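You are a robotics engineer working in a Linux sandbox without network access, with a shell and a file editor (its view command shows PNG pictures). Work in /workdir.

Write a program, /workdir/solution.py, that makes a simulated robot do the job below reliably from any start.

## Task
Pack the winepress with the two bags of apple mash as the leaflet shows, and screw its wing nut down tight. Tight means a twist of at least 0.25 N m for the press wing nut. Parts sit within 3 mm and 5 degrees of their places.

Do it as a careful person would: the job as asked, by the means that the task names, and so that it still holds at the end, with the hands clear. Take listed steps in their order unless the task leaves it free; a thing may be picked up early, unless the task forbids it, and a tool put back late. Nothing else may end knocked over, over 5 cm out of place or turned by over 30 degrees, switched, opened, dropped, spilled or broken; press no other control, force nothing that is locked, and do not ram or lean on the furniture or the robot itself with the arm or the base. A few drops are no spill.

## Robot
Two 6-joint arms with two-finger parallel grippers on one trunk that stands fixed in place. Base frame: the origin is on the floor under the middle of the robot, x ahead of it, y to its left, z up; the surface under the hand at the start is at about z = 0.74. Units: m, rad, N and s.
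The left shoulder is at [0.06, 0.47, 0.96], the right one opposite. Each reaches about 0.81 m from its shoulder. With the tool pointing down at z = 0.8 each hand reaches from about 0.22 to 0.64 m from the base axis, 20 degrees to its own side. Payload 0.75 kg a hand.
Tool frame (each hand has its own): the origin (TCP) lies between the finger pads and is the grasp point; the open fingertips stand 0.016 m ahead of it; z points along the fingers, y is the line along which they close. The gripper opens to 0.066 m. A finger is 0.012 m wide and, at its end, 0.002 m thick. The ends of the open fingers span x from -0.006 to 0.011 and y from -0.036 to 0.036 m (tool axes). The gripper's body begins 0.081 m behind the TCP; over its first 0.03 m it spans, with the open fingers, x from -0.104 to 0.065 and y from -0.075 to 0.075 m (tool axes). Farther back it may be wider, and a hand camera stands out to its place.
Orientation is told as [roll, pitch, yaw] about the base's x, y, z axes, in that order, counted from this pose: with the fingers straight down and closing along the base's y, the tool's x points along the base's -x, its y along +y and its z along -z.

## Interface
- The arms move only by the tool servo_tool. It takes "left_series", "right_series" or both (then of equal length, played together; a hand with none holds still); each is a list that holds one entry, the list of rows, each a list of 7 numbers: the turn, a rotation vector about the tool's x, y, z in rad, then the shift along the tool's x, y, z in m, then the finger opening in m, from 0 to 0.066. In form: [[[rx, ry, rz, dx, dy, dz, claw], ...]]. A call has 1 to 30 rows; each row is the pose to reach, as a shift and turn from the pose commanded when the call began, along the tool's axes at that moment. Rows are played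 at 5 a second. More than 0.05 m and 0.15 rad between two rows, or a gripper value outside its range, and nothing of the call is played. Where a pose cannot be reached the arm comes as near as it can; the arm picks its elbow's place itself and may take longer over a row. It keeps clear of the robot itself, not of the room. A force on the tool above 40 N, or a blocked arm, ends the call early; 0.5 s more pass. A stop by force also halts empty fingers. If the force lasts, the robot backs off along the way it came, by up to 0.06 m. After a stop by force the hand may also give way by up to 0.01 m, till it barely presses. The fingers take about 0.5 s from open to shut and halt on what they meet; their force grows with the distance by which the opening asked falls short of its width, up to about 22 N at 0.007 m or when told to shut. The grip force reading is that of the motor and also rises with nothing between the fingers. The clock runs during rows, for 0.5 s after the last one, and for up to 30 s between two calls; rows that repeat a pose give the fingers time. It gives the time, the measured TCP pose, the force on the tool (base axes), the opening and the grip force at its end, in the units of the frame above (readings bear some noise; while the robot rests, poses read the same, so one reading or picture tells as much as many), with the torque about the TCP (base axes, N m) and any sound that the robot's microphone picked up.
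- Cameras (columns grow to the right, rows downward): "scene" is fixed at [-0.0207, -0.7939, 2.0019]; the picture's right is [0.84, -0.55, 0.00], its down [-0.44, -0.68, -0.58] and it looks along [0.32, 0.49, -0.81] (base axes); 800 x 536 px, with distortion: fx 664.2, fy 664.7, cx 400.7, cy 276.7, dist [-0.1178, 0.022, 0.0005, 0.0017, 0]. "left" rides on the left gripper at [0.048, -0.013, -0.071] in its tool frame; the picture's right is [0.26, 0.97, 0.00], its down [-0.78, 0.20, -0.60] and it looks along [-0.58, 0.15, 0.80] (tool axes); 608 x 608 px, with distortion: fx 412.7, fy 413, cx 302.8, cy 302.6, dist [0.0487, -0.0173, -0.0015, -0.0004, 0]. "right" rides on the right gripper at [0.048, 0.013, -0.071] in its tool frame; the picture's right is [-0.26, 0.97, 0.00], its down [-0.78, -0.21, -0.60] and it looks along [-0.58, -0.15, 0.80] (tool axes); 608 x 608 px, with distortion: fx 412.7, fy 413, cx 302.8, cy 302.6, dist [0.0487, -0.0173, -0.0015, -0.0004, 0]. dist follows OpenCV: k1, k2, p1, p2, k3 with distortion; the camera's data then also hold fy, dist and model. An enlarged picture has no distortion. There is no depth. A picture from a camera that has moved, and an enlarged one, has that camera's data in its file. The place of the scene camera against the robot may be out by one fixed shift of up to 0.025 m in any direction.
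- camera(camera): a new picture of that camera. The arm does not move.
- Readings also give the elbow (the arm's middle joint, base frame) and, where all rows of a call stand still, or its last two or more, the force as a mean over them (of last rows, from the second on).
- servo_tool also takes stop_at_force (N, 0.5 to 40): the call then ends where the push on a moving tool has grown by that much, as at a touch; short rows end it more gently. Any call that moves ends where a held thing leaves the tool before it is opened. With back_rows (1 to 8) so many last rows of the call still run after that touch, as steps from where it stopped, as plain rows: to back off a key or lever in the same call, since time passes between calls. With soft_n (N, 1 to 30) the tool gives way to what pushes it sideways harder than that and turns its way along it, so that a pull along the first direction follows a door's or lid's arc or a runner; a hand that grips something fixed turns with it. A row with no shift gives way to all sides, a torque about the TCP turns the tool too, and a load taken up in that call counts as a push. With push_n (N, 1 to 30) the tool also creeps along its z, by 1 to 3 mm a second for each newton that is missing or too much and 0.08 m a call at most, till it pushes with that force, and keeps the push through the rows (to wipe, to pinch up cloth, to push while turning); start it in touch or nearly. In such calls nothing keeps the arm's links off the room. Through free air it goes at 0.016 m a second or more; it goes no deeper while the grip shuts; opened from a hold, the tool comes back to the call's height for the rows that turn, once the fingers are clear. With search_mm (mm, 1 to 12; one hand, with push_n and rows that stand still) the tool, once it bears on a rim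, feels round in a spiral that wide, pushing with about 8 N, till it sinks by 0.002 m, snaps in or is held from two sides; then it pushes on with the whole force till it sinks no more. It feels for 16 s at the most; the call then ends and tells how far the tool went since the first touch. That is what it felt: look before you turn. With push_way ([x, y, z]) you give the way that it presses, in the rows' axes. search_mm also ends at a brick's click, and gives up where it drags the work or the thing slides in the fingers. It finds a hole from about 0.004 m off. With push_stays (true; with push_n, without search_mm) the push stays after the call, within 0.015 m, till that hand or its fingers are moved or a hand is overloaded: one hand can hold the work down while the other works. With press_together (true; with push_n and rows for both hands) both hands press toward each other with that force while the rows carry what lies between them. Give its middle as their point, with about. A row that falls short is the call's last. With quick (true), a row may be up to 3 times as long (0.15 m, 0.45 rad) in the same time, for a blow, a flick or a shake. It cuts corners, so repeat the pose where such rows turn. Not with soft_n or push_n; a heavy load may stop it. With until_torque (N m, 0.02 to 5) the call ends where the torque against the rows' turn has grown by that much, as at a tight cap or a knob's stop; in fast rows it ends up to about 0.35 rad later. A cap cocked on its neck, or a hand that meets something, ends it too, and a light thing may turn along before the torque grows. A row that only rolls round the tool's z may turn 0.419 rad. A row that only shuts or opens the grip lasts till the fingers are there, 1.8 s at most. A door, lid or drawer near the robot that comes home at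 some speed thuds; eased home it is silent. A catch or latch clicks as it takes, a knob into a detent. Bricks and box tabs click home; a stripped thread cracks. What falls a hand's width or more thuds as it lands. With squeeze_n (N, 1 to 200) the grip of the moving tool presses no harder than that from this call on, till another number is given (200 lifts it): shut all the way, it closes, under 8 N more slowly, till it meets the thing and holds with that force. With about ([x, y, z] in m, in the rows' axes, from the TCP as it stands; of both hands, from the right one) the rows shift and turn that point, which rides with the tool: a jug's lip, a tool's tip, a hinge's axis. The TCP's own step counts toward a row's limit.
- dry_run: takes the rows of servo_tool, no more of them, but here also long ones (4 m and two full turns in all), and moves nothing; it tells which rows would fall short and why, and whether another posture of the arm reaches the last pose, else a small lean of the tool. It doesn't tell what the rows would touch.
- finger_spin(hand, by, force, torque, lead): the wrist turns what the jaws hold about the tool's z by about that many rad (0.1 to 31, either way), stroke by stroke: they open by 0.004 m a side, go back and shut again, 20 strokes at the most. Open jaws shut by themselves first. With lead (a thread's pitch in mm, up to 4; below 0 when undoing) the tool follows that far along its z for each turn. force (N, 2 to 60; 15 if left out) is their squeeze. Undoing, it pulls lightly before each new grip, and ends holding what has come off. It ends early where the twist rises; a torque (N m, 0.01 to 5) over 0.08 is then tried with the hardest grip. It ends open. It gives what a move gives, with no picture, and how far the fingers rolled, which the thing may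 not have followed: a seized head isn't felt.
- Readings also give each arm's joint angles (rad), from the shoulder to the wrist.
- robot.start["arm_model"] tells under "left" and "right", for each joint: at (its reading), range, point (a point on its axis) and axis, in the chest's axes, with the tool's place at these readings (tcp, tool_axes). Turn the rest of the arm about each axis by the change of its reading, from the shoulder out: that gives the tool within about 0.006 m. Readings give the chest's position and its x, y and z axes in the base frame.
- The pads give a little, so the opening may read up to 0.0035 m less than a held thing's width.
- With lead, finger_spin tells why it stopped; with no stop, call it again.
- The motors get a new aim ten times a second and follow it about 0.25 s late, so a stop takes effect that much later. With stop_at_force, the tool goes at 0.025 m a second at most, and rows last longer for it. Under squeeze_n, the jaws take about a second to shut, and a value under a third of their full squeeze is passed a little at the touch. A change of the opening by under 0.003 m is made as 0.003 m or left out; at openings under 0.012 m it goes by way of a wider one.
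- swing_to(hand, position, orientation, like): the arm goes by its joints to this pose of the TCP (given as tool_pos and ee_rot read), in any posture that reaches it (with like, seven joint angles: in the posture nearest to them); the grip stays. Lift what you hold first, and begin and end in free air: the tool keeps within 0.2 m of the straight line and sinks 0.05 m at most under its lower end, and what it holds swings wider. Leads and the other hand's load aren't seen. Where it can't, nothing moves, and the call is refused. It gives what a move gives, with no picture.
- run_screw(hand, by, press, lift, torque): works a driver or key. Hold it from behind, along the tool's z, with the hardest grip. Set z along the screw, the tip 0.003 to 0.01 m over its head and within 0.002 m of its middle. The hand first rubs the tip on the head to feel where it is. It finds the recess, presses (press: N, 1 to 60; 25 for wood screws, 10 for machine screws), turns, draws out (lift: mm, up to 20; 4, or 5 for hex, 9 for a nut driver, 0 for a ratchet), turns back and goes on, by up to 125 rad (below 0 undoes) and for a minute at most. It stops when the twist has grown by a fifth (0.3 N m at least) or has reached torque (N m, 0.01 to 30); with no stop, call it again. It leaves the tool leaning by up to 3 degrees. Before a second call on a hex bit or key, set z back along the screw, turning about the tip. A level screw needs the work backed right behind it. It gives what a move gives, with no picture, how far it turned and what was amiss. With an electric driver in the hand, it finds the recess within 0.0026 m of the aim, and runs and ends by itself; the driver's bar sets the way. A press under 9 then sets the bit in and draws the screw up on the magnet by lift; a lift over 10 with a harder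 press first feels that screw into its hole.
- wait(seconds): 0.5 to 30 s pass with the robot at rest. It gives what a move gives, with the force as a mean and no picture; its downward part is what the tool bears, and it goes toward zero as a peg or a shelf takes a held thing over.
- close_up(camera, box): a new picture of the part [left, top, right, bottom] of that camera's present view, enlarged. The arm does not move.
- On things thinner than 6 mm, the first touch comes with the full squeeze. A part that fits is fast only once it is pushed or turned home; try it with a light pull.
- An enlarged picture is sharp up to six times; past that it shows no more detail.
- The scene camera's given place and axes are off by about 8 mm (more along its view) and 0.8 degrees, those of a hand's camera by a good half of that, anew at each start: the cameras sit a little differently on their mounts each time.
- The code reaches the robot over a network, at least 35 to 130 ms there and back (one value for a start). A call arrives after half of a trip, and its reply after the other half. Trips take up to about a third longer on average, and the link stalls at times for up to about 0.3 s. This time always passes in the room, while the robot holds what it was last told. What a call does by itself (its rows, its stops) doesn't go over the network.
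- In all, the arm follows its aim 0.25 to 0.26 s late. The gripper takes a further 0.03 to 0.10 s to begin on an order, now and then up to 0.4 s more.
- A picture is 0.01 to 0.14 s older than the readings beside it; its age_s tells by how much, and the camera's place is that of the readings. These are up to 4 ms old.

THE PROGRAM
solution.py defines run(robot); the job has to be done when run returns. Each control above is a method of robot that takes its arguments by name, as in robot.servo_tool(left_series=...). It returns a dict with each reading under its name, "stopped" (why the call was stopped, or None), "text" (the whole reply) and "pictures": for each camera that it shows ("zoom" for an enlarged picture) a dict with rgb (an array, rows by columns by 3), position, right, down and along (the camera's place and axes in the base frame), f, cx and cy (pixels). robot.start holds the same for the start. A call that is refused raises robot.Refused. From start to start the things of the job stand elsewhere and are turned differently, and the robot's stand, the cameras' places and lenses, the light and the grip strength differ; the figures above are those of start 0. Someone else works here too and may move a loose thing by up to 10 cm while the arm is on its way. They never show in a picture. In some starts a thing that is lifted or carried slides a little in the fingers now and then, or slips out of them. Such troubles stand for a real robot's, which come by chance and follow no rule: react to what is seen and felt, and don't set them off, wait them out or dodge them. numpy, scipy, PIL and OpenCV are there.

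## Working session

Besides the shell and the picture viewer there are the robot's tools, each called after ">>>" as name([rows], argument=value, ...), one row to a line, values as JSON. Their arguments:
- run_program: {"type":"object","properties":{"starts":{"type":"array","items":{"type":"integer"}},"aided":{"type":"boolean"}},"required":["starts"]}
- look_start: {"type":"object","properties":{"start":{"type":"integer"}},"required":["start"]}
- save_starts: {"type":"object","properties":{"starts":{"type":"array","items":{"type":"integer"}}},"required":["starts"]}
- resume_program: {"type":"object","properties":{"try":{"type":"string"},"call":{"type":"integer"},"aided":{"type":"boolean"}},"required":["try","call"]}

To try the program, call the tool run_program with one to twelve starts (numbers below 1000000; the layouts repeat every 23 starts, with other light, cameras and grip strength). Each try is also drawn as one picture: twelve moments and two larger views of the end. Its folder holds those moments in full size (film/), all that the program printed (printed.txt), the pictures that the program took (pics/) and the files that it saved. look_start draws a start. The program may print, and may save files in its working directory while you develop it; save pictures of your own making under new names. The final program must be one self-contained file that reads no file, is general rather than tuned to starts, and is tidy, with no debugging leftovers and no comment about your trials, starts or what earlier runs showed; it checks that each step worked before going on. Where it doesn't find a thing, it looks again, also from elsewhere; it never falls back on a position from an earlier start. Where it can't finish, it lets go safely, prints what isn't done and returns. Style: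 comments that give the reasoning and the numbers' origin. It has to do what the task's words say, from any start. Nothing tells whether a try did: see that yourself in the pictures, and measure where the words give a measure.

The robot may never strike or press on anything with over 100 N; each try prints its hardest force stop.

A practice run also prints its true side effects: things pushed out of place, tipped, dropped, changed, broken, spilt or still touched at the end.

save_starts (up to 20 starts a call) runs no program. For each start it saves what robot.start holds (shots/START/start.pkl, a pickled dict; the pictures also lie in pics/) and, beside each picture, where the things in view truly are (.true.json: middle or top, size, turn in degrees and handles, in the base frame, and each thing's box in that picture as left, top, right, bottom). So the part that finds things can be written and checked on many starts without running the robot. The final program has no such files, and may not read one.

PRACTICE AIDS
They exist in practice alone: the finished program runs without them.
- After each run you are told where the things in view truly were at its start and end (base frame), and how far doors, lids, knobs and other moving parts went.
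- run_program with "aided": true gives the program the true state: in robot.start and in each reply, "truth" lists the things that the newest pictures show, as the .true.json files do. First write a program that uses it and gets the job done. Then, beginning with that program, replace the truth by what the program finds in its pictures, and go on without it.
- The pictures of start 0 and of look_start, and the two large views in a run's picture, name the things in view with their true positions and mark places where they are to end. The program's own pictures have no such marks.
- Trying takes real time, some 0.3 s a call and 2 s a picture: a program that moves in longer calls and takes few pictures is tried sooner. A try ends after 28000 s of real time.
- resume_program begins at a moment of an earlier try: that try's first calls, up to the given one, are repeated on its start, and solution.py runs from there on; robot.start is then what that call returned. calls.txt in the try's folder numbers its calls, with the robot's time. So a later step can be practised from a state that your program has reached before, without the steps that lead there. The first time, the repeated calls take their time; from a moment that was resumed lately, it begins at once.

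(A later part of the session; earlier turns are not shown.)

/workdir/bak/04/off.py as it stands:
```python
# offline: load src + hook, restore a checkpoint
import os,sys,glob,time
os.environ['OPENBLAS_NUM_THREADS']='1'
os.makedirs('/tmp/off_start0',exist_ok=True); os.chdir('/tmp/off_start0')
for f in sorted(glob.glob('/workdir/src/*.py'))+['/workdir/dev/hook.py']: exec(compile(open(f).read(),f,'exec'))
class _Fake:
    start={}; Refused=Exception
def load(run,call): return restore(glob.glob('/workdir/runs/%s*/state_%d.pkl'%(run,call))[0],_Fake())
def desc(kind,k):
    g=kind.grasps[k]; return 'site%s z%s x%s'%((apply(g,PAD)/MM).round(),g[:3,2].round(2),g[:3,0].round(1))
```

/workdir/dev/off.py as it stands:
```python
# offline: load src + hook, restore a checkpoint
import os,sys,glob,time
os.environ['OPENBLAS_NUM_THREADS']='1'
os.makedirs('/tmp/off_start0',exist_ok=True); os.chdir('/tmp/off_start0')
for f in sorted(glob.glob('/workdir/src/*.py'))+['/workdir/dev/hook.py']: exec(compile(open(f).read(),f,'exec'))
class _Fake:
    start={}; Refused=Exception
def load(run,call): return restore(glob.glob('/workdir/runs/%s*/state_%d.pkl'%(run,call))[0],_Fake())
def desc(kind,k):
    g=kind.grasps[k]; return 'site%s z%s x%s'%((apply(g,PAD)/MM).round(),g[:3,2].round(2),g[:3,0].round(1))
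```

```bash
cd /workdir && cat tools/show.sh dev/hist.py dev/hook.py; tools/show.sh runs/021_start104 200 | head -120
```

```text
#!/bin/bash
# show.sh run-dir : the main lines of a log
grep -E "PICK|CHECKED|SET STRAIGHT|set up|INJECT|EXAMINE|MADE|LOSE|SET DOWN|HANDED|FINAL|SOUND|PUT|TROUBLE|STOPPED|REFUSED|survey|Error|done|NUT|line [0-9]+" $1/log.txt | grep -v wrapped | cut -c1-${2:-170}
# history of the true deviations of placed parts (world axes) over the views of a run
exec(open('/workdir/dev/off.py').read())
for run in sys.argv[1:]:
    d=glob.glob('/workdir/runs/%s*'%run)[0]; s=int(d.split('start')[-1]); V,_=pickle.load(open(d+'/views.pkl','rb'))
    px,py=_PP[s%23] if s%23 in _PP else np.round(V[0]['press'][:2,3]/.05)*.05
    steps=leaflet_steps(flat(px,py,TABLE)); last={}
    print(run)
    for v in V:
        out=[]
        for t in v['truth']:
            if t['name'] not in KIND: continue
            k,T=true_pose(t)
            for i,places in enumerate(steps):
                for j,p in enumerate(places):
                    if p.kind.shape is not k: continue
                    tg=p.target(p.nearest_turn(T)); dv=(apply(T,k.middle)-apply(tg,k.middle))/MM
                    if norm(dv[:2])<8 and abs(dv[2])<1.6:
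                        cur=(round(dv[0]*2)/2,round(dv[1]*2)/2,round(wrap(yaw_of(inv(tg)@T))/DEG),t.get('tilt') or 0)
                        if last.get((i,j))!=cur: out.append('%s%d(%g %g|%g%s)'%(p.kind.name[:3],j,*cur[:3],' t%g'%cur[3] if cur[3] else '')); last[i,j]=cur
        if out: print('  ',v['call'],'[%s]'%(v['load'] or '-'),' '.join(out))


# ==== development hooks ====
import pickle, time, json, os, traceback
np.set_printoptions(precision=2, suppress=True, linewidth=200)
exec(open('/workdir/dev/util.py').read())
_PP = pickle.load(open('/workdir/dev/presses.pkl', 'rb'))
_START = int(os.getcwd().split('start')[-1].split('_')[0]) if 'start' in os.getcwd() else -1
class _D: n = 0; truth = []; bench = None; t = 0; calls = 0; t0 = time.time()
_log = open('log.txt', 'w')
def note(*a): print('[%d %.0f]' % (_D.calls, _D.t), *a, file=_log, flush=True)
class _Robot:
    def __init__(s, r): s.r = r; s.start = r.start; s.Refused = r.Refused
    def __getattr__(s, name):
        def call(**k):
            _D.calls += 1
            try: rep = getattr(s.r, name)(**k)
            except s.Refused as e: note('REFUSED', name, str(e)[:300]); raise
            if 'truth' in rep and name in ('camera', 'close_up'): _D.truth = rep['truth']
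            _D.t = rep.get('t', _D.t); _D.last = rep
            for line in rep.get('text', '').split('\n'):
                if any(w in line.lower() for w in ('sound', 'heard', 'thud', 'crack', 'click')): note('SOUND', line[:200])
            if rep.get('stopped'): note('STOPPED', name, rep['stopped'])
            return rep
        return call
def _to_world():
    p = _D.bench.press.pose
    return p @ inv(flat(*(_PP[_START % 23] if _START % 23 in _PP else np.round(p[:2, 3] / .05) * .05), TABLE))
def _err(thing, at=None):
    at = thing.pose if at is None else at
    c = [_to_world() @ true_pose(t)[1] for t in _D.truth if t['name'] in KIND and KIND[t['name']] is thing.shape]
    if not c: return '?'
    T = min(c, key=lambda T: norm(apply(T, thing.shape.middle) - apply(at, thing.shape.middle)))
    d = (apply(at, thing.shape.middle) - apply(T, thing.shape.middle)) @ T[:3, :3] / MM
    return '(%.1f %.1f %.1f | %.1f t%.1f)' % (*d, wrap(yaw_of(inv(T) @ at), thing.kind.period) / DEG, np.arccos(min(at[2, 2], 1)) / DEG)
_fit = fit
def fit(views, bodies, reaches=(12, 5)):
    every = _fit(views, bodies, reaches); _D.n += 1
    cv2.imwrite('f%04d.jpg' % _D.n, draw(every[-1]), [cv2.IMWRITE_JPEG_QUALITY, 85]); _D.every = every
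    return every
def after(cls, name):
    def deco(f):
        orig = getattr(cls, name)
        def wrapped(*a, **k):
            r = orig(*a, **k); f(r, *a, **k); return r
        setattr(cls, name, wrapped)
    return deco
_binit = Bench.__init__
def _init(s, robot): _D.bench = s; _binit(s, robot if isinstance(robot, _Robot) else _Robot(robot))
Bench.__init__ = _init
@after(Bench, 'find_parts')
def _(r, b, *a, **k):
    note('survey f%d press' % _D.n, b.press.pose[:2, 3], '%.1f' % (yaw_of(b.press.pose) / DEG), 'area', b.area, 'cpu %.0f' % time.process_time(), 'missing', [k.name for k in KINDS if b.missing(k)])
    for t in b.things: note('   ', t.kind.name, t.middle, _err(t))
@after(Bench, 'set_up')
def _(r, b):
    b.overview(); note('set up; errors', ' '.join(t.kind.name[:3] + _err(t) for t in b.things), 'area', b.area, 'cpu %.0f' % time.process_time())
@after(Packer, 'press_home')
def _(r, p, arm, target): note(' pressed', _dev(arm.load.pose, target, arm.load.shape), 'true', _true_dev(arm.load, target))
@after(Packer, 'centre')
def _(r, p, arm, target): note(' centred', _dev(arm.load.pose, target, arm.load.shape), 'true', _true_dev(arm.load, target))
@after(Packer, 'set_straight')
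def _(r, p, *a): note('SET STRAIGHT')
@after(Bench, 'check_press')
def _(r, b): note('CHECKED')
@after(Bench, 'survey')
def _(r, b): note('survey done; missing', [k.name for k in KINDS if b.missing(k)], 'cpu %.0f' % time.process_time())
@after(Bench, 'lose')
def _(r, b, t): note('LOSE', t.kind.name, t.middle)
def _tru(kind, m):
    c = [t for t in _D.truth if KIND.get(t['name']) is kind.shape]
    if not c: return '?'
    t = min(c, key=lambda t: norm(apply(_to_world(), t['centre']) - m)); return '%s tilt %s' % (((m - apply(_to_world(), t['centre'])) / MM).round(), t.get('tilt'))
@after(Bench, 'look_round')
def _(views, b, spot, *a):
    note('EXAMINE', spot, len(views)); _D.n += 1
    if views: cv2.imwrite('e%04d.jpg' % _D.n, tile([v.rgb[..., ::-1].clip(0, 255).astype(np.uint8) for v in views], 3)); _dump('exam_%d.pkl' % _D.calls, (b, views, spot, _D.truth))
@after(Bench, 'make_out')
def _(t, b, kind, views, spot):
    note('MADE OUT f%d' % _D.n, kind.name, t and '%s up %s err %s' % (t.middle, t.pose[2, :3], _tru(kind, t.middle)))
@after(Packer, 'set_down')
def _(r, p, arm, *a): note('SET DOWN', r)
@after(Packer, 'hand_over')
def _(r, p, arm, *a): note('HANDED OVER')
@after(Arm, 'calibrate')
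def _(r, a):
    m = np.concatenate([l.match for l in _D.every])
    note('calib f%d' % _D.n, a.name, '%d %.2f' % (len(m), (m > .5).mean()), 'res', r.round(1), 'j', (a.errors[:6] / DEG).round(1), 'b', (a.errors[6:9] / MM).round(0), (a.errors[9:12] / DEG).round(1), 'm', (a.errors[12:15] / MM).round(1), (a.errors[15:] / DEG).round(1))
_tinit = Trouble.__init__
def _t(s, *a): note('TROUBLE f%d' % _D.n, *a); _tinit(s, *a)
Trouble.__init__ = _t
def _sup(*b): return '%d %.2f' % support(_D.every, *b)
def _dev(at, target, shape):
    d = inv(target) @ at
    return '<%.1f %.1f %.1f | %.1f %.1f %.1f>' % (*((apply(d, shape.middle) - shape.middle) / MM), *(turn_of(d[:3, :3]) / DEG))
def _true_dev(thing, target):
    c = [_to_world() @ true_pose(t)[1] for t in _D.truth if t['name'] in KIND and KIND[t['name']] is thing.shape]
    if not c: return '?'
    T = min(c, key=lambda T: norm(apply(T, thing.shape.middle) - apply(target, thing.shape.middle)))
    if thing.kind.period < 4 and abs(wrap(yaw_of(inv(target) @ T))) > 1.6: T = T @ flat(yaw=np.pi)
    tt = min([t for t in _D.truth if t['name'] in KIND and KIND[t['name']] is thing.shape], key=lambda t: norm(apply(_to_world(), t['centre']) - apply(T, thing.shape.middle)))
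    return _dev(T, target, thing.shape).replace('| 0.0 0.0', '|').replace('| -0.0 0.0', '|').replace('| 0.0 -0.0', '|').replace('| -0.0 -0.0', '|') + ('tilt%s' % tt['tilt'] if tt.get('tilt') else '')
_locate = Bench.locate
def _l(b, thing, views, *a):
    try: _locate(b, thing, views, *a)
    finally: note('  locate f%d' % _D.n, thing.kind.name, _sup(thing), 'err', _err(thing))
Bench.locate = _l
@after(Bench, 'view_of_press')
def _(r, b, arm, *a):
    m = _D.every[0].match; t = arm.tool()[:3, 3]
    _D.fixnote = 'f%d %d %.2f fix %s %.2f' % (_D.n, len(m), (m > .5).mean() if len(m) else 0, ((t - apply(inv(arm.fix), t)) / MM).round(1), norm(turn_of(arm.fix[:3, :3])) / DEG)
@after(Bench, 'see_load')
def _(r, b, arm, view):
    note('  load f%d' % _D.n, '%s %.2f' % (r, arm.grip_seen), 'slid', _dev(arm.grip, _D.lay, arm.load.shape), 'err', _err(arm.load), getattr(_D, 'fixnote', ''), 'w %.1f' % (arm.width / MM), 'F', arm.force); _D.fixnote = ''
_squared = squared_up
def squared_up(*a): _D.lay = _squared(*a); return _D.lay
@after(Packer, 'guide')
def _(r, p, arm, target, *a): note(' guided', _dev(arm.load.pose, target, arm.load.shape), 'true', _true_dev(arm.load, target))
_inspect = Bench.inspect
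def _i(b, t, views):
    try: return _inspect(b, t, views)
    finally:
        T = t.place.target(t.place.nearest_turn(t.pose))
        note('PUT f%d' % _D.n, t.kind.name, t.resting, _sup(t), _dev(t.pose, T, t.shape), 'TRUE', _true_dev(t, T), 'real %.0f' % (time.time() - _D.t0))
Bench.inspect = _i
def _nut(): return [(t['foot_top_z'][0], t['yaw'], t.get('tilt')) for t in _D.truth if 'nut' in t['name']]
@after(Crank, 'see_nut')
def _(r, c, *a): note('NUT f%d' % _D.n, c.arm.name, 'lean %.0f' % (np.arccos(-c.rot[2, 2]) / DEG), _sup(c.nut), 'z %.1f yaw %.0f' % ((c.height - TABLE) / MM, yaw_of(c.nut.pose) / DEG), _nut())
@after(Crank, 'push')
def _(r, c, by, force=0, **k): note('  crank %.0f F %.1f: angle %.0f went %.1f twist %.2f' % (by / DEG, force, c.angle / DEG, r[0] / DEG, r[1]), c.arm.force)
@after(Bench, 'undisturbed')
def _(r, b):
    if not r: note('TROUBLE disturbed')
@after(Planner, 'pick')
def _(r, p, *a, **k):
    if r is None: return
    g = p.kind.grasps[r[1]]
    note('PICK', p.kind.name, r[0].name, r[2].middle, 'site', (apply(g, PAD) / MM).round(), 'lean %.0f' % (np.arccos(-(r[2].pose @ g)[2, 2]) / DEG), '' if p.kind.true[r[1]] else 'ROLL')

_D.moves = []
_follow = Arm.follow
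def _f(a, path, pace=0.8, free=True, **k):
    q0 = a.q.copy(); _follow(a, path, pace, free, **k)
    _D.moves.append((a.name, q0, a.goal.copy(), inverse(inv(a.shoulder) @ a.sent), a.q.copy(), a.way.copy(), a.load and a.load.kind.name, free, a.force.copy(), _D.calls))
Arm.follow = _f
# ---- practice drops: the fingers are opened on the way
_INJECT = float(open('/workdir/dev/inject.txt').read()) * (2300 <= _START < 4600); _luck = np.random.default_rng(_START + 1000); _dropped = set()
_travel = Bench.travel
def _drop(b, arm, goal):
    arm.fix = np.eye(4); path = between([arm.goal, *b.room(arm, alone=False).route(goal)], 0.02); path = path[1:int(len(path) * _luck.uniform(.15, .85)) + 4]
    if len(path) > 6: arm.follow(path[:-5], .35)
    t = arm.tool(arm.goal); low = apply(t @ arm.grip, arm.load.shape.corners)[:, 2].min() - TABLE
    for _ in range(5 if _luck.random() < .6 else 0):
        line = arm.line(pose(t[:3, 3], turn(_luck.normal(0, .2, 3)) @ t[:3, :3]))
        if line is not None and b.room(arm).clearance(line, arm.width, arm.grip, arm.load.shape).min() > .008: arm.follow(line[1:], .5); break
    note('INJECT', arm.load.kind.name, arm.tool()[:3, 3], 'above table %.0f' % (low / MM))
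    arm.opening = min(arm.width + .004 + .008 * _luck.random(), WIDE_OPEN); arm.follow(path[-5:] - path[-6:][0] + arm.goal, .35)
    arm.anchored = False; raise Trouble('practice drop')
def _tr(b, arm, goal, *a):
    key = sum(t.place is not None for t in b.things)
    if arm.load and getattr(_D, 'drop_now', False): _D.drop_now = False; _drop(b, arm, goal)
    if arm.load and key not in _dropped:
        _dropped.add(key)
        if _luck.random() < _INJECT: _drop(b, arm, goal)
    _travel(b, arm, goal, *a)
Bench.travel = _tr
def drop_all(robot):
    b = Bench(robot); b.set_up(); P = Packer(b)
    for places in [b.steps[k] for k in (6, 4, 2, 3, 0, 1)]:
        for thing in [t for t in b.things if t.kind is places[0].kind][:2]:
            try:
                if thing not in b.things: continue
                P.planner = Planner(b, [thing], places); offer = P.planner.pick(False)
                if offer is None: continue
                P.take(*offer); _D.drop_now = True; P.deliver(offer[0])
            except Trouble:
                _D.drop_now = False
                for _ in range(2):
                    try: P.recover(); break
                    except Trouble: pass
    checkpoint(P)
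# ---- checkpoints
import io
def _globals():
    g = {}
    for k, v in list(globals().items()):
        if isinstance(v, (Shape, Kind)): g[k] = v
        if isinstance(v, type) and k[0] != '_': g[k] = v
    return g
def checkpoint(obj): _dump('state_%d.pkl' % _D.calls, obj); note('checkpoint', _D.calls)
def _dump(path, obj):
    names = {id(v): k for k, v in _globals().items()}
    class P(pickle.Pickler):
        def persistent_id(s, o): return 'robot' if isinstance(o, _Robot) else 'Planner' if isinstance(o, Planner) else names.get(id(o))
    with open(path, 'wb') as f: P(f).dump(obj)
def restore(path, robot):
    r = _Robot(robot); g = _globals()
    class U(pickle.Unpickler):
        def persistent_load(s, k): return r if k == 'robot' else g[k]
    _D.calls = int(path.split('_')[-1][:-4])
    o = U(open(path, 'rb')).load(); _D.bench = o[0] if isinstance(o, tuple) else getattr(o, 'bench', o)
    return o
_D.views = []
@after(Bench, 'look')
def _(view, b, arm, spot):
    _D.views.append(dict(call=_D.calls, arm=arm.name, q=arm.q.copy(), tool=inv(arm.fix) @ arm.tool(), mount=arm.mount, width=arm.width, view=view.camera, load=arm.load and arm.load.kind.name, grip=arm.grip, truth=_D.truth, other=b.other(arm).q.copy(),
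                         press=b.press.pose, things=[(t.kind.name, t.pose, bool(t.place), t is arm.load) for t in b.things]))
def dump_views():
    pickle.dump(_D.moves, open('moves.pkl', 'wb'))
    for v in _D.views: v['view'] = getattr(v['view'], 'pose', v['view'])
    pickle.dump((_D.views, [(a.errors, a.given_mount, a.sightings) for a in _D.bench.arms]), open('views.pkl', 'wb'))
@after(Packer, 'next_move')
def _(r, p, *a): checkpoint(p)
@after(Packer, 'recover')
def _(r, p, *a): checkpoint(p)
@after(Packer, '__init__')
def _(r, p, *a): _D.packer = p; checkpoint(p)
_run = run
def run(robot):
    try:
        if robot.start.get('t', 0) > 1:
            P = _D.packer = restore(open('/workdir/dev/resume.txt').read().strip(), robot)
            try: P.pack()
            except Trouble as e: print('Stopping', e)
            P.stand_back(); P.report()
        elif _START >= 4600: drop_all(robot)
        else: _run(robot)
        b = _D.bench; b.overview(); seen = list(_D.truth)
        for v in reversed(_D.views):
            seen += [t for t in v['truth'] if not any(t['name'] == u['name'] and norm(np.subtract(t['centre'], u['centre'])) < .012 for u in seen)]
        _D.truth = seen
        if seen: note('FINAL', ' '.join(t.kind.name[:3] + _true_dev(t, t.place.target(t.place.nearest_turn(t.pose))).replace('.0', '') for t in b.things if t.place))
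    except Exception: note(traceback.format_exc())
    dump_views(); note('done real %.0f cpu %.0f' % (time.time() - _D.t0, time.process_time()))
[9 10] survey f33 press [ 0.49 -0.09] 0.1 area [ 0.27  1.01 -0.76  0.59] cpu 8 missing []
[54 139] set up; errors boa(-0.1 -0.3 0.4 | 0.0 t0.3) bag(0.9 -0.2 0.2 | 0.1 t0.2) boa(0.1 0.1 0.4 | 0.3 t0.3) bas(-0.1 -0.2 0.8 | 0.1 t0.2) bag(0.6 0.0 0.4 | 0.2 t0.0) win(-0.5 -0.2 0.0 | 0.1 t0.0) b
[55 139] PICK bag right [0.37 0.08 0.77] site [30. 21. 50.] lean 28 
[103 199] PUT f81 bag True 122 0.98 <-0.8 -0.3 0.0 | 0.0 -0.0 -0.0> TRUE <-1.0 -1.0 -0.0 | 0.0> real 114
[104 199] PICK bag left [0.48 0.07 0.77] site [31.  0. 50.] lean 10 
[129 240] SET DOWN True
[130 240] PICK bag right [0.41 0.07 0.77] site [ 30. -21.  56.] lean 28 
[200 328] PUT f113 bag True 133 0.99 <-0.6 0.5 0.0 | 0.0 -0.0 1.1> TRUE <-1.0 1.0 -0.0 | 2.0> real 193
[209 351] EXAMINE [ 0.49 -0.09  0.87] 3
[209 351] PUT f117 bag True 121 0.98 <-0.4 0.8 0.0 | -0.0 -0.0 1.6> TRUE <-1.0 1.0 -0.0 | 2.0> real 202
[209 351] PUT f119 bag True 153 0.92 <-0.6 -0.9 0.0 | 0.0 -0.0 -0.4> TRUE <-1.0 -1.0 -0.0 | 0.0> real 203
[209 351] CHECKED
[210 351] PICK basket half right [ 0.59 -0.18  0.79] site [61. 12. 86.] lean 28 
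[286 438] PUT f152 basket half True 393 0.88 <-0.2 0.9 -0.0 | 0.0 -0.0 0.6> TRUE <-0.5 0.0 0.0 | 1.0> real 258
[287 438] PICK basket half left [0.67 0.11 0.79] site [ 61. -12.  86.] lean 44 
[315 498] SET DOWN True
[316 498] PICK basket half right [0.39 0.05 0.79] site [ 53. -33.  86.] lean 28 
[375 611] PUT f190 basket half True 829 0.89 <-0.7 1.2 0.1 | -0.1 -0.1 0.4> TRUE <-1.5 2.0 0.0 | 0.0> real 388
[386 640] EXAMINE [ 0.49 -0.09  0.87] 3
[386 640] PUT f194 bag True 139 0.99 <-1.4 1.1 0.0 | -0.0 -0.0 1.5> TRUE <-1.0 1.0 -0.0 | 2.0> real 400
[386 640] PUT f196 basket half True 887 0.82 <-1.0 1.3 -0.0 | -0.0 -0.0 0.4> TRUE <-1.5 2.0 0.0 | 0.0> real 401
[386 640] PUT f198 basket half True 1355 0.86 <-0.5 0.6 0.0 | -0.0 -0.0 0.7> TRUE <-0.5 0.0 0.0 | 1.0> real 402
[386 640] CHECKED
[387 640] PICK pin right [ 0.35 -0.26  0.77] site [ 0.  0. 13.] lean 10 
[432 710] PUT f222 pin True 96 0.79 <-1.0 0.2 0.0 | -0.0 -0.0 -2.4> TRUE <-1.0 0.5 -0.0 | -3.0> real 442
[433 710] PICK pin right [ 0.36 -0.31  0.77] site [ 0.  0. 13.] lean 36 
[484 793] PUT f253 pin True 98 0.94 <-1.0 -0.7 -0.0 | -0.0 0.0 0.3> TRUE <-1.0 -0.5 0.0 | -0.0> real 496
[490 804] EXAMINE [ 0.49 -0.09  0.87] 3
[490 804] PUT f257 bag True 125 0.90 <-1.1 0.7 0.0 | 0.0 -0.0 1.5> TRUE <-1.0 1.0 -0.0 | 2.0> real 506
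[490 804] PUT f259 basket half True 981 0.85 <3.8 -0.4 -0.0 | -0.0 -0.0 -5.2> TRUE <3.5 -0.0 0.0 | -5.0> real 508
[490 804] PUT f261 basket half True 1092 0.83 <1.3 0.5 0.0 | -0.0 -0.0 -0.0> TRUE <0.5 -0.0 0.0 | 0.0> real 509
[490 804] PUT f263 pin True 127 0.89 <-2.0 1.2 0.0 | 0.0 -0.0 5.2> TRUE <-2.0 1.5 0.0 | 5.0> real 510
[490 804] PUT f265 pin True 105 0.82 <-0.8 -0.8 -0.0 | 0.0 -0.0 0.1> TRUE <-1.0 -0.5 0.0 | -0.0> real 511
[490 804] CHECKED
[491 804] PICK pin right [ 0.49 -0.17  0.88] site [ 0.  0. 13.] lean 10 
[522 845] PUT f283 pin True 98 0.85 <-0.1 -0.3 -0.0 | 0.0 -0.0 1.0> TRUE <1.0 -0.5 -0.0 | 1.0> real 544
[522 845] SET STRAIGHT
[530 869] EXAMINE [ 0.49 -0.09  0.87] 3
[530 869] PUT f287 basket half True 857 0.85 <4.3 -1.1 -0.0 | -0.0 -0.0 -3.5> TRUE <4.5 -1.0 0.0 | -3.0> real 556
[530 869] PUT f289 basket half True 1303 0.85 <0.5 0.2 0.1 | 0.0 -0.0 0.6> TRUE <0.5 0.0 0.0 | 1.0> real 558
[530 869] PUT f291 pin True 91 0.90 <0.5 -0.3 -0.0 | 0.0 -0.0 1.2> TRUE <1.0 -0.5 -0.0 | 1.0> real 559
[530 869] PUT f293 pin True 90 0.82 <-1.0 -0.7 0.0 | 0.0 -0.0 0.0> TRUE <-1.0 -0.5 0.0 | -0.0> real 561
[530 869] CHECKED
[531 869] PICK board left [0.38 0.29 0.76] site [ 28. -12.  24.] lean 52 
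[598 963] PUT f321 board True 263 0.95 <0.0 -0.1 0.1 | 0.0 -0.0 0.1> TRUE <-0.5 -0.0 -0.0 | 0.0> real 624
[605 985] EXAMINE [ 0.49 -0.09  0.87] 3
[605 985] PUT f325 board True 459 0.91 <0.2 0.0 0.1 | -0.0 -0.0 0.5> TRUE <-0.5 -0.0 -0.0 | 0.0> real 635
[605 985] PUT f327 basket half True 852 0.80 <4.3 -1.1 0.0 | -0.0 -0.0 -3.6> TRUE <4.5 -1.0 0.0 | -3.0> real 637
[605 985] PUT f329 basket half True 1206 0.86 <2.0 0.1 0.0 | 0.0 -0.0 1.3> TRUE <1.5 0.0 0.0 | 1.0> real 639
[605 985] PUT f331 pin True 155 0.92 <-0.2 0.8 -0.0 | 0.0 -0.0 3.8> TRUE <0.0 1.5 0.0 | 4.0> real 640
[605 985] PUT f333 pin False 120 0.86 <-3.2 0.5 -0.7 | 2.2 4.6 -0.1> TRUE <-3.0 0.5 0.0 | -0.0>tilt5 real 641
[605 985] CHECKED
[606 985] PICK pin right [ 0.49 -0.17  0.88] site [ 0.  0. 13.] lean 10 
[626 1017] PUT f347 pin True 103 0.87 <-0.1 0.4 -0.0 | 0.0 -0.0 0.7> TRUE <0.0 0.5 0.0 | 1.0> real 662
[626 1017] SET STRAIGHT
[627 1017] PICK pin right [ 0.49 -0.02  0.88] site [ 0.  0. 13.] lean 39 
[687 1088] PUT f379 pin True 84 0.81 <0.1 -1.7 0.0 | -0.0 0.0 -0.5> TRUE <0.0 -1.5 0.0 | -1.0> real 707
[696 1110] EXAMINE [ 0.49 -0.09  0.87] 3
[696 1110] PUT f383 board True 492 0.85 <0.2 -0.3 0.1 | -0.0 -0.0 0.7> TRUE <-0.5 0.0 -0.0 | 1.0> real 717
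[696 1110] PUT f385 bag True 117 0.92 <-1.0 0.3 0.0 | 0.0 -0.0 1.3> TRUE <-1.0 1.0 -0.0 | 2.0> real 718
[696 1110] PUT f387 basket half True 961 0.80 <4.8 -0.6 -0.0 | -0.0 -0.0 -4.0> TRUE <4.5 -0.0 0.0 | -4.0> real 719
[696 1110] PUT f389 basket half True 1111 0.85 <4.3 0.1 0.0 | 0.0 0.0 4.6> TRUE <3.5 0.0 0.0 | 5.0> real 720
[696 1110] PUT f391 pin True 119 0.86 <0.8 1.7 -0.0 | 0.0 -0.0 -2.2> TRUE <1.0 1.5 -0.0 | -2.0> real 721
[696 1110] PUT f393 pin True 130 0.77 <0.4 -1.5 0.0 | 0.0 -0.0 -1.2> TRUE <0.0 -1.5 0.0 | -1.0> real 722
[696 1110] CHECKED
[697 1110] PICK board left [0.63 0.21 0.76] site [28.  0. 24.] lean 28 
[707 1136] LOSE board [0.63 0.21 0.76]
[707 1136] TROUBLE f395 the board is not where it was
[724 1172] EXAMINE [0.64 0.12 0.75] 3
[724 1172] MADE OUT f419 board [0.64 0.13 0.76] up [0. 0. 1.] err [-1. -1.  0.] tilt 0
[724 1172] survey done; missing [] cpu 114
[725 1172] PICK board left [0.64 0.13 0.76] site [28.  0. 28.] lean 32 ROLL
[755 1226] SET DOWN True
[756 1226] PICK board right [0.39 0.07 0.76] site [ 28. -12.  24.] lean 28 
[807 1330] PUT f448 board True 343 0.95 <0.1 -0.4 0.1 | 0.0 -0.0 0.2> TRUE <0.5 0.0 -0.0 | 0.0> real 858
[815 1351] EXAMINE [ 0.49 -0.09  0.87] 3
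[815 1351] PUT f452 board True 464 0.94 <0.1 -0.2 0.1 | -0.0 -0.0 0.5> TRUE <-0.5 0.0 -0.0 | 1.0> real 867
[815 1351] PUT f454 basket half True 655 0.82 <4.5 -1.2 -0.0 | -0.0 0.0 -3.5> TRUE <4.5 -1.0 0.0 | -3.0> real 868
[815 1351] PUT f456 basket half True 1117 0.84 <4.3 0.1 0.0 | -0.0 -0.0 4.6> TRUE <3.5 0.0 0.0 | 5.0> real 869
[815 1351] PUT f458 pin True 124 0.92 <0.8 1.1 -0.0 | 0.0 -0.0 -1.7> TRUE <1.0 1.5 -0.0 | -2.0> real 870
[815 1351] PUT f460 pin True 115 0.77 <0.2 -1.9 -0.0 | 0.0 -0.0 -1.6> TRUE <0.0 -1.5 0.0 | -1.0> real 871
[815 1351] PUT f462 board True 449 0.90 <0.2 -0.6 0.1 | -0.0 -0.0 -0.1> TRUE <0.5 0.0 -0.0 | 0.0> real 872
[815 1351] CHECKED
[816 1351] PICK block right [ 0.46 -0.3   0.75] site [-14.   0.  14.] lean 20 
[861 1424] PUT f485 block True 176 0.97 <-0.6 0.4 0.0 | 0.0 0.0 0.9> TRUE <0.0 1.0 0.0 | 1.0> real 910
[862 1424] PICK block right [ 0.54 -0.52  0.75] site [-14.   0.  14.] lean 28 
[900 1503] PUT f501 block True 170 0.99 <-0.2 -0.4 0.0 | 0.0 0.0 0.4> TRUE <0.0 0.0 0.0 | 0.0> real 947
[909 1525] EXAMINE [ 0.49 -0.09  0.87] 3
[909 1525] PUT f505 board True 236 0.78 <0.1 -0.2 0.0 | 0.0 -0.0 0.7> TRUE <-0.5 0.0 -0.0 | 1.0> real 956
[909 1525] PUT f507 basket half True 607 0.82 <4.6 -1.1 -0.0 | -0.0 0.0 -3.4> TRUE <4.5 -1.0 0.0 | -3.0> real 957
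[909 1525] PUT f509 block True 266 0.92 <-0.5 0.4 0.0 | 0.0 0.0 1.0> TRUE <0.0 1.0 0.0 | 1.0> real 958
[909 1525] PUT f511 block True 261 0.95 <0.2 -0.2 0.0 | 0.0 -0.0 0.4> TRUE <0.0 0.0 0.0 | 0.0> real 959
[909 1525] PUT f513 basket half True 818 0.83 <4.3 0.1 -0.0 | -0.0 -0.0 4.6> TRUE <3.5 0.0 0.0 | 5.0> real 960
[909 1525] PUT f515 pin True 89 0.85 <1.1 1.0 -0.0 | -0.0 0.0 -2.2> TRUE <1.0 1.5 -0.0 | -2.0> real 961
[909 1525] PUT f517 pin True 108 0.77 <0.2 -1.8 -0.0 | 0.0 -0.0 -1.5> TRUE <0.0 -1.5 0.0 | -1.0> real 962
[909 1525] PUT f519 board True 181 0.86 <0.3 -0.6 0.0 | 0.0 -0.0 0.0> TRUE <0.5 0.0 -0.0 | 0.0> real 963
[909 1525] CHECKED
[910 1525] PICK block right [ 0.5  -0.44  0.75] site [-14.   0.  14.] lean 20 
[961 1594] PUT f539 block True 171 0.95 <0.9 -0.3 -0.0 | -0.0 -0.0 0.1> TRUE <1.0 -0.0 0.0 | 0.0> real 999
[962 1594] PICK block right [ 0.57 -0.33  0.75] site [-14.   0.  14.] lean 28 
[1007 1649] PUT f559 block True 177 0.97 <-0.1 -0.2 0.0 | 0.0 -0.0 0.2> TRUE <0.0 0.0 0.0 | -0.0> real 1031
[1017 1677] EXAMINE [ 0.49 -0.09  0.87] 3
[1017 1677] PUT f563 board True 220 0.89 <0.3 -0.3 -0.0 | -0.0 -0.0 0.6> TRUE <-0.5 0.0 -0.0 | 1.0> real 1042
[1017 1677] PUT f565 basket half True 315 0.77 <4.6 -1.2 -0.0 | 0.0 -0.0 -3.6> TRUE <4.5 -1.0 0.0 | -3.0> real 1043
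[1017 1677] PUT f567 block True 248 0.93 <1.3 -0.4 0.0 | -0.0 -0.0 0.1> TRUE <2.0 -1.0 0.0 | 0.0> real 1044
[1017 1677] PUT f569 block True 128 0.98 <-0.6 0.8 0.0 | 0.0 0.0 1.0> TRUE <0.0 1.0 0.0 | 1.0> real 1046
[1017 1677] PUT f571 block True 232 0.95 <0.1 -0.1 -0.0 | -0.0 -0.0 0.1> TRUE <0.0 0.0 0.0 | -0.0> real 1047
[1017 1677] PUT f573 basket half True 1176 0.84 <4.5 0.1 0.0 | 0.0 0.0 4.5> TRUE <3.5 0.0 0.0 | 5.0> real 1048
[1017 1677] PUT f575 pin True 137 0.74 <0.8 1.1 -0.0 | 0.0 -0.0 -2.3> TRUE <1.0 1.5 -0.0 | -2.0> real 1049
[1017 1677] PUT f577 pin True 53 0.62 <0.1 -1.8 -0.0 | 0.0 -0.0 -2.1> TRUE <0.0 -1.5 0.0 | -1.0> real 1050
[1017 1677] CHECKED
[1018 1677] PICK wing nut right [ 0.36 -0.09  0.76] site [ 0.  0. 22.] lean 44 
[1068 1761] PUT f598 wing nut True 494 0.87 <-0.9 -0.1 -0.0 | 0.0 -0.1 -0.7> TRUE <-0.0 0.0 -0.0 | -1.0> real 1093
[1073 1768] NUT f610 right lean 24 442 0.87 z 216.6 yaw -15 [(0.957, -16.0, 0)]
[1288 2132] NUT f622 right lean 24 377 0.89 z 205.6 yaw 27 [(0.946, 27.0, 0)]
[1291 2139] FINAL boa<-0.5 -1 -0 | 0> bag<-1 1 -0 | 2> bas<4.5 -1 0 | -3> bag<-1 -1 -0 | 0> win<0.5 0.9 1 | 14>tilt1 blo<2 -1 0 | -1> blo<-1 1 0 | 0> blo<-1 0 0 | -2> blo<1 0 0 | -0> bas<3.5 0 0 | 5> 
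[1291 2139] done real 1234 cpu 188
```

```bash
cd /workdir && python3 dev/hist.py 021_start104 | awk '$1<720' | cut -c1-220; awk -F'[][ ]' '$2>=387 && $2<=490' runs/021_start104/log.txt | cut -c1-230
```

```text
021_start104
   92 [bag] bag1(1 1|-1 t1)
   98 [bag] bag1(1 1|0)
   184 [bag] bag0(-1 0|1 t1)
   198 [-] bag0(-1 1|2)
   257 [basket half] bas1(0.5 2|0)
   263 [basket half] bas1(-0.5 0|0)
   269 [basket half] bas1(-0.5 -1|1)
   281 [basket half] bas1(0.5 0|1)
   358 [basket half] bas0(-0.5 0|0)
   364 [basket half] bas0(-1.5 0|0)
   370 [basket half] bas0(-0.5 2|0)
   373 [-] bas0(-1.5 2|0)
   421 [pin] bas0(-0.5 1|1) bas1(0.5 1|1)
   427 [pin] bas0(1.5 -1|-3) bas1(-0.5 2|-1)
   430 [-] pin1(-1 0.5|-3)
   467 [pin] bas0(1.5 0|-3 t1)
   470 [pin] bas0(1.5 0|-3) pin1(-3 1.5|1 t1)
   473 [pin] pin1(-2 1.5|1 t1)
   479 [pin] bas0(3.5 0|-5) pin1(-2 1.5|5) bas1(-0.5 0|0)
   482 [-] pin0(-1 -0.5|0)
   507 [pin] bas0(4.5 -1|-3) pin1(2 1.5|2) bas1(0.5 0|1)
   513 [pin] bas1(-0.5 0|1)
   517 [pin] pin1(1 -0.5|1)
   566 [board] bas1(-0.5 0|0)
   569 [board] pin1(1 0.5|1) boa1(1.5 1|1) bas1(-0.5 0|1)
   575 [board] pin1(0 -0.5|4) bas1(-0.5 -1|0) pin0(-1 -1.5|0)
   581 [board] pin1(-1 0.5|4) boa1(-0.5 0|1) bas1(-1.5 -1|0) pin0(-2 -0.5|0)
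   593 [board] pin1(0 1.5|4) bas1(-1.5 0|1) pin0(-3 0.5|0 t5)
   596 [-] boa1(0.5 0|0)
   615 [pin] bas0(4.5 0|-4) pin1(0 2.5|4 t1)
   621 [pin] bas0(4.5 -1|-3) pin1(0 0.5|1 t1) pin0(-3 0.5|-1 t4)
   624 [-] pin1(0 0.5|1)
   641 [pin] bas0(4.5 -1|-4) pin1(1 1.5|1) bas1(-2.5 0|3)
   653 [pin] pin1(1 1.5|1 t1) bas1(-1.5 0|2)
   660 [pin] bas0(4.5 0|-4) pin1(1 1.5|-1) bas1(-3.5 0|4)
   670 [pin] pin1(1 1.5|-2) boa1(0.5 0|1) bas1(-3.5 0|5) pin0(-2 -1.5|0)
   685 [-] pin0(0 -1.5|-1)
[387 640] PICK pin right [ 0.35 -0.26  0.77] site [ 0.  0. 13.] lean 10 
[390 650]   locate f199 pin 43 0.86 err (-0.8 -0.7 -0.4 | 0.1 t0.0)
[393 653]   locate f200 pin 96 0.82 err (-0.6 -0.8 -0.2 | -0.0 t0.0)
[398 659]   locate f201 pin 191 0.82 err (-0.6 -0.8 -0.9 | -0.3 t0.2)
[401 663]   load f202 True 0.89 slid <0.3 -0.3 -0.2 | -0.1 -0.6 0.2> err (-0.2 -0.2 -1.1 | 0.2 t1.1) f188 390 0.86 fix [0.1 0.1 0.1] 0.10 w 6.8 F [-0.3  0.2 -1.6]
[405 679]   load f207 True 0.69 slid <-1.2 -0.3 -1.5 | -0.4 -4.3 0.7> err (1.7 0.0 -3.4 | 1.3 t3.6) f203 611 0.89 fix [0.5 0.1 0.1] 0.21 w 6.8 F [ 0.5  0.  -2.4]
[408 682]   load f209 True 0.74 slid <-1.2 -0.5 -1.6 | -0.6 -3.4 1.6> err (1.1 0.6 -2.8 | 2.0 t1.1) f208 575 0.83 fix [ 0.9 -0.2 -0. ] 0.04 w 6.8 F [-2.9 -2.5 -0.5]
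[408 682]  guided <0.9 -1.1 0.2 | -0.4 1.0 1.0> true <2.0 -0.5 3.0 | -1.0>tilt5
[413 688]   load f214 True 0.73 slid <-0.8 -0.5 -1.6 | -0.8 -6.1 1.2> err (1.4 0.2 -2.8 | 1.8 t2.8) f210 572 0.87 fix [ 0.4  0.4 -0.2] 0.12 w 6.8 F [-3.6 -1.5 -0.5]
[413 688]  guided <-0.4 0.3 0.2 | -0.1 -2.8 -0.2> true <1.0 0.5 3.0 | -2.0>tilt4
[421 698]   load f216 True 0.69 slid <0.8 -0.8 -1.7 | -1.2 -7.6 1.4> err (-0.1 1.1 -2.8 | 2.0 t1.8) f215 567 0.84 fix [ 0.5  0.1 -0. ] 0.13 w 6.8 F [-0.7 -1.   2.3]
[421 698]  pressed <3.1 0.4 0.2 | -0.4 -1.7 0.0> true <3.0 1.5 3.0 | -2.0>tilt6
[427 703]   load f218 True 0.73 slid <0.7 -0.7 -1.4 | -1.2 -7.7 1.0> err (-1.0 0.3 -3.1 | 1.8 t1.8) f217 570 0.82 fix [ 0.5 -0.  -0.4] 0.20 w 6.8 F [-5.2 -3.1  0. ]
[427 703]  centred <-0.0 0.1 0.9 | -0.4 -1.8 -0.2> true <-1.0 0.5 4.0 | -2.0>tilt6
[432 710] PUT f222 pin True 96 0.79 <-1.0 0.2 0.0 | -0.0 -0.0 -2.4> TRUE <-1.0 0.5 -0.0 | -3.0> real 442
[432 710] checkpoint 432
[433 710] PICK pin right [ 0.36 -0.31  0.77] site [ 0.  0. 13.] lean 36 
[436 719]   locate f223 pin 45 0.73 err (-0.2 -0.6 -0.5 | 0.0 t0.2)
[439 722]   locate f224 pin 104 0.76 err (-0.4 -0.5 -0.8 | -0.0 t0.2)
[445 729]   locate f225 pin 192 0.82 err (-0.7 -0.5 -1.2 | -0.2 t0.3)
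[448 733]   load f226 True 0.97 slid <0.2 -0.4 -0.7 | -0.2 0.3 0.5> err (-1.0 -0.3 -1.9 | 0.7 t0.1) f220 749 0.85 fix [0.6 0.2 0.5] 0.13 w 6.8 F [-0.4 -0.9 -1.9]
[453 752]   load f231 True 0.88 slid <0.1 -0.1 -0.5 | 0.1 -1.1 -0.5> err (-0.8 0.4 -1.3 | 0.1 t1.2) f227 368 0.83 fix [ 0.5  0.3 -0.2] 0.15 w 6.8 F [-0.1 -1.2  0.6]
[459 758]   load f236 True 0.81 slid <0.1 -0.0 -0.5 | 0.1 -0.9 -0.8> err (-0.6 0.3 -1.5 | -0.3 t0.3) f232 400 0.80 fix [0.6 0.4 0.1] 0.15 w 6.8 F [-0.2 -2.2  0.4]
[459 758]  guided <-0.4 1.2 4.5 | 0.3 -0.1 -0.3> true <-1.0 1.5 6.0 | -0.0>tilt1
[464 764]   load f238 True 0.77 slid <0.1 -0.1 -0.7 | -0.1 -0.8 -0.7> err (0.1 0.0 -1.5 | 0.3 t0.5) f237 362 0.81 fix [ 0.7  0.1 -0.3] 0.20 w 6.8 F [ 0.2 -0.7  0.2]
[464 764]  guided <-0.1 -0.5 -0.5 | -0.4 0.2 0.3> true <0.0 -0.5 1.0 | -0.0>tilt1
[467 766]   load f240 True 0.85 slid <0.2 -0.2 -0.6 | -0.1 -1.1 -0.6> err (-0.9 0.4 -2.2 | 0.1 t1.1) f239 348 0.81 fix [ 0.6 -0.  -0.7] 0.16 w 6.8 F [0.9 1.3 7.5]
[470 771]   load f242 True 0.90 slid <0.1 -0.2 -0.4 | -0.2 -1.0 -0.7> err (-0.6 0.0 -1.4 | 0.0 t0.5) f241 347 0.82 fix [ 0.7 -0.1 -0.6] 0.30 w 6.8 F [0.5 0.6 8.3]
[473 776]   load f247 True 0.81 slid <0.4 -0.2 -0.6 | 0.1 -2.2 -0.8> err (-1.0 0.4 -2.0 | -0.3 t1.8) f243 347 0.85 fix [ 0.6  0.2 -0.1] 0.13 w 6.8 F [-0.9  1.7  4.7]
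[479 787]   load f249 True 0.78 slid <0.5 -0.2 -0.5 | -0.1 -2.3 -1.0> err (0.1 0.2 -1.3 | -0.2 t0.1) f248 311 0.78 fix [-0.1  0.  -0.4] 0.12 w 6.8 F [-1.6 -2.6  0.4]
[479 787]  pressed <-0.1 -0.7 0.7 | -0.0 -0.1 -0.2> true <0.0 -0.5 2.0 | -0.0>tilt2
[479 787]  centred <-0.1 -0.7 0.7 | -0.0 -0.1 -0.2> true <0.0 -0.5 2.0 | -0.0>tilt2
[484 793] PUT f253 pin True 98 0.94 <-1.0 -0.7 -0.0 | -0.0 0.0 0.3> TRUE <-1.0 -0.5 0.0 | -0.0> real 496
[484 793] checkpoint 484
[490 804] EXAMINE [ 0.49 -0.09  0.87] 3
[490 804] PUT f257 bag True 125 0.90 <-1.1 0.7 0.0 | 0.0 -0.0 1.5> TRUE <-1.0 1.0 -0.0 | 2.0> real 506
[490 804] PUT f259 basket half True 981 0.85 <3.8 -0.4 -0.0 | -0.0 -0.0 -5.2> TRUE <3.5 -0.0 0.0 | -5.0> real 508
[490 804] PUT f261 basket half True 1092 0.83 <1.3 0.5 0.0 | -0.0 -0.0 -0.0> TRUE <0.5 -0.0 0.0 | 0.0> real 509
[490 804] PUT f263 pin True 127 0.89 <-2.0 1.2 0.0 | 0.0 -0.0 5.2> TRUE <-2.0 1.5 0.0 | 5.0> real 510
[490 804] PUT f265 pin True 105 0.82 <-0.8 -0.8 -0.0 | 0.0 -0.0 0.1> TRUE <-1.0 -0.5 0.0 | -0.0> real 511
[490 804] CHECKED
[490 804] checkpoint 490
```

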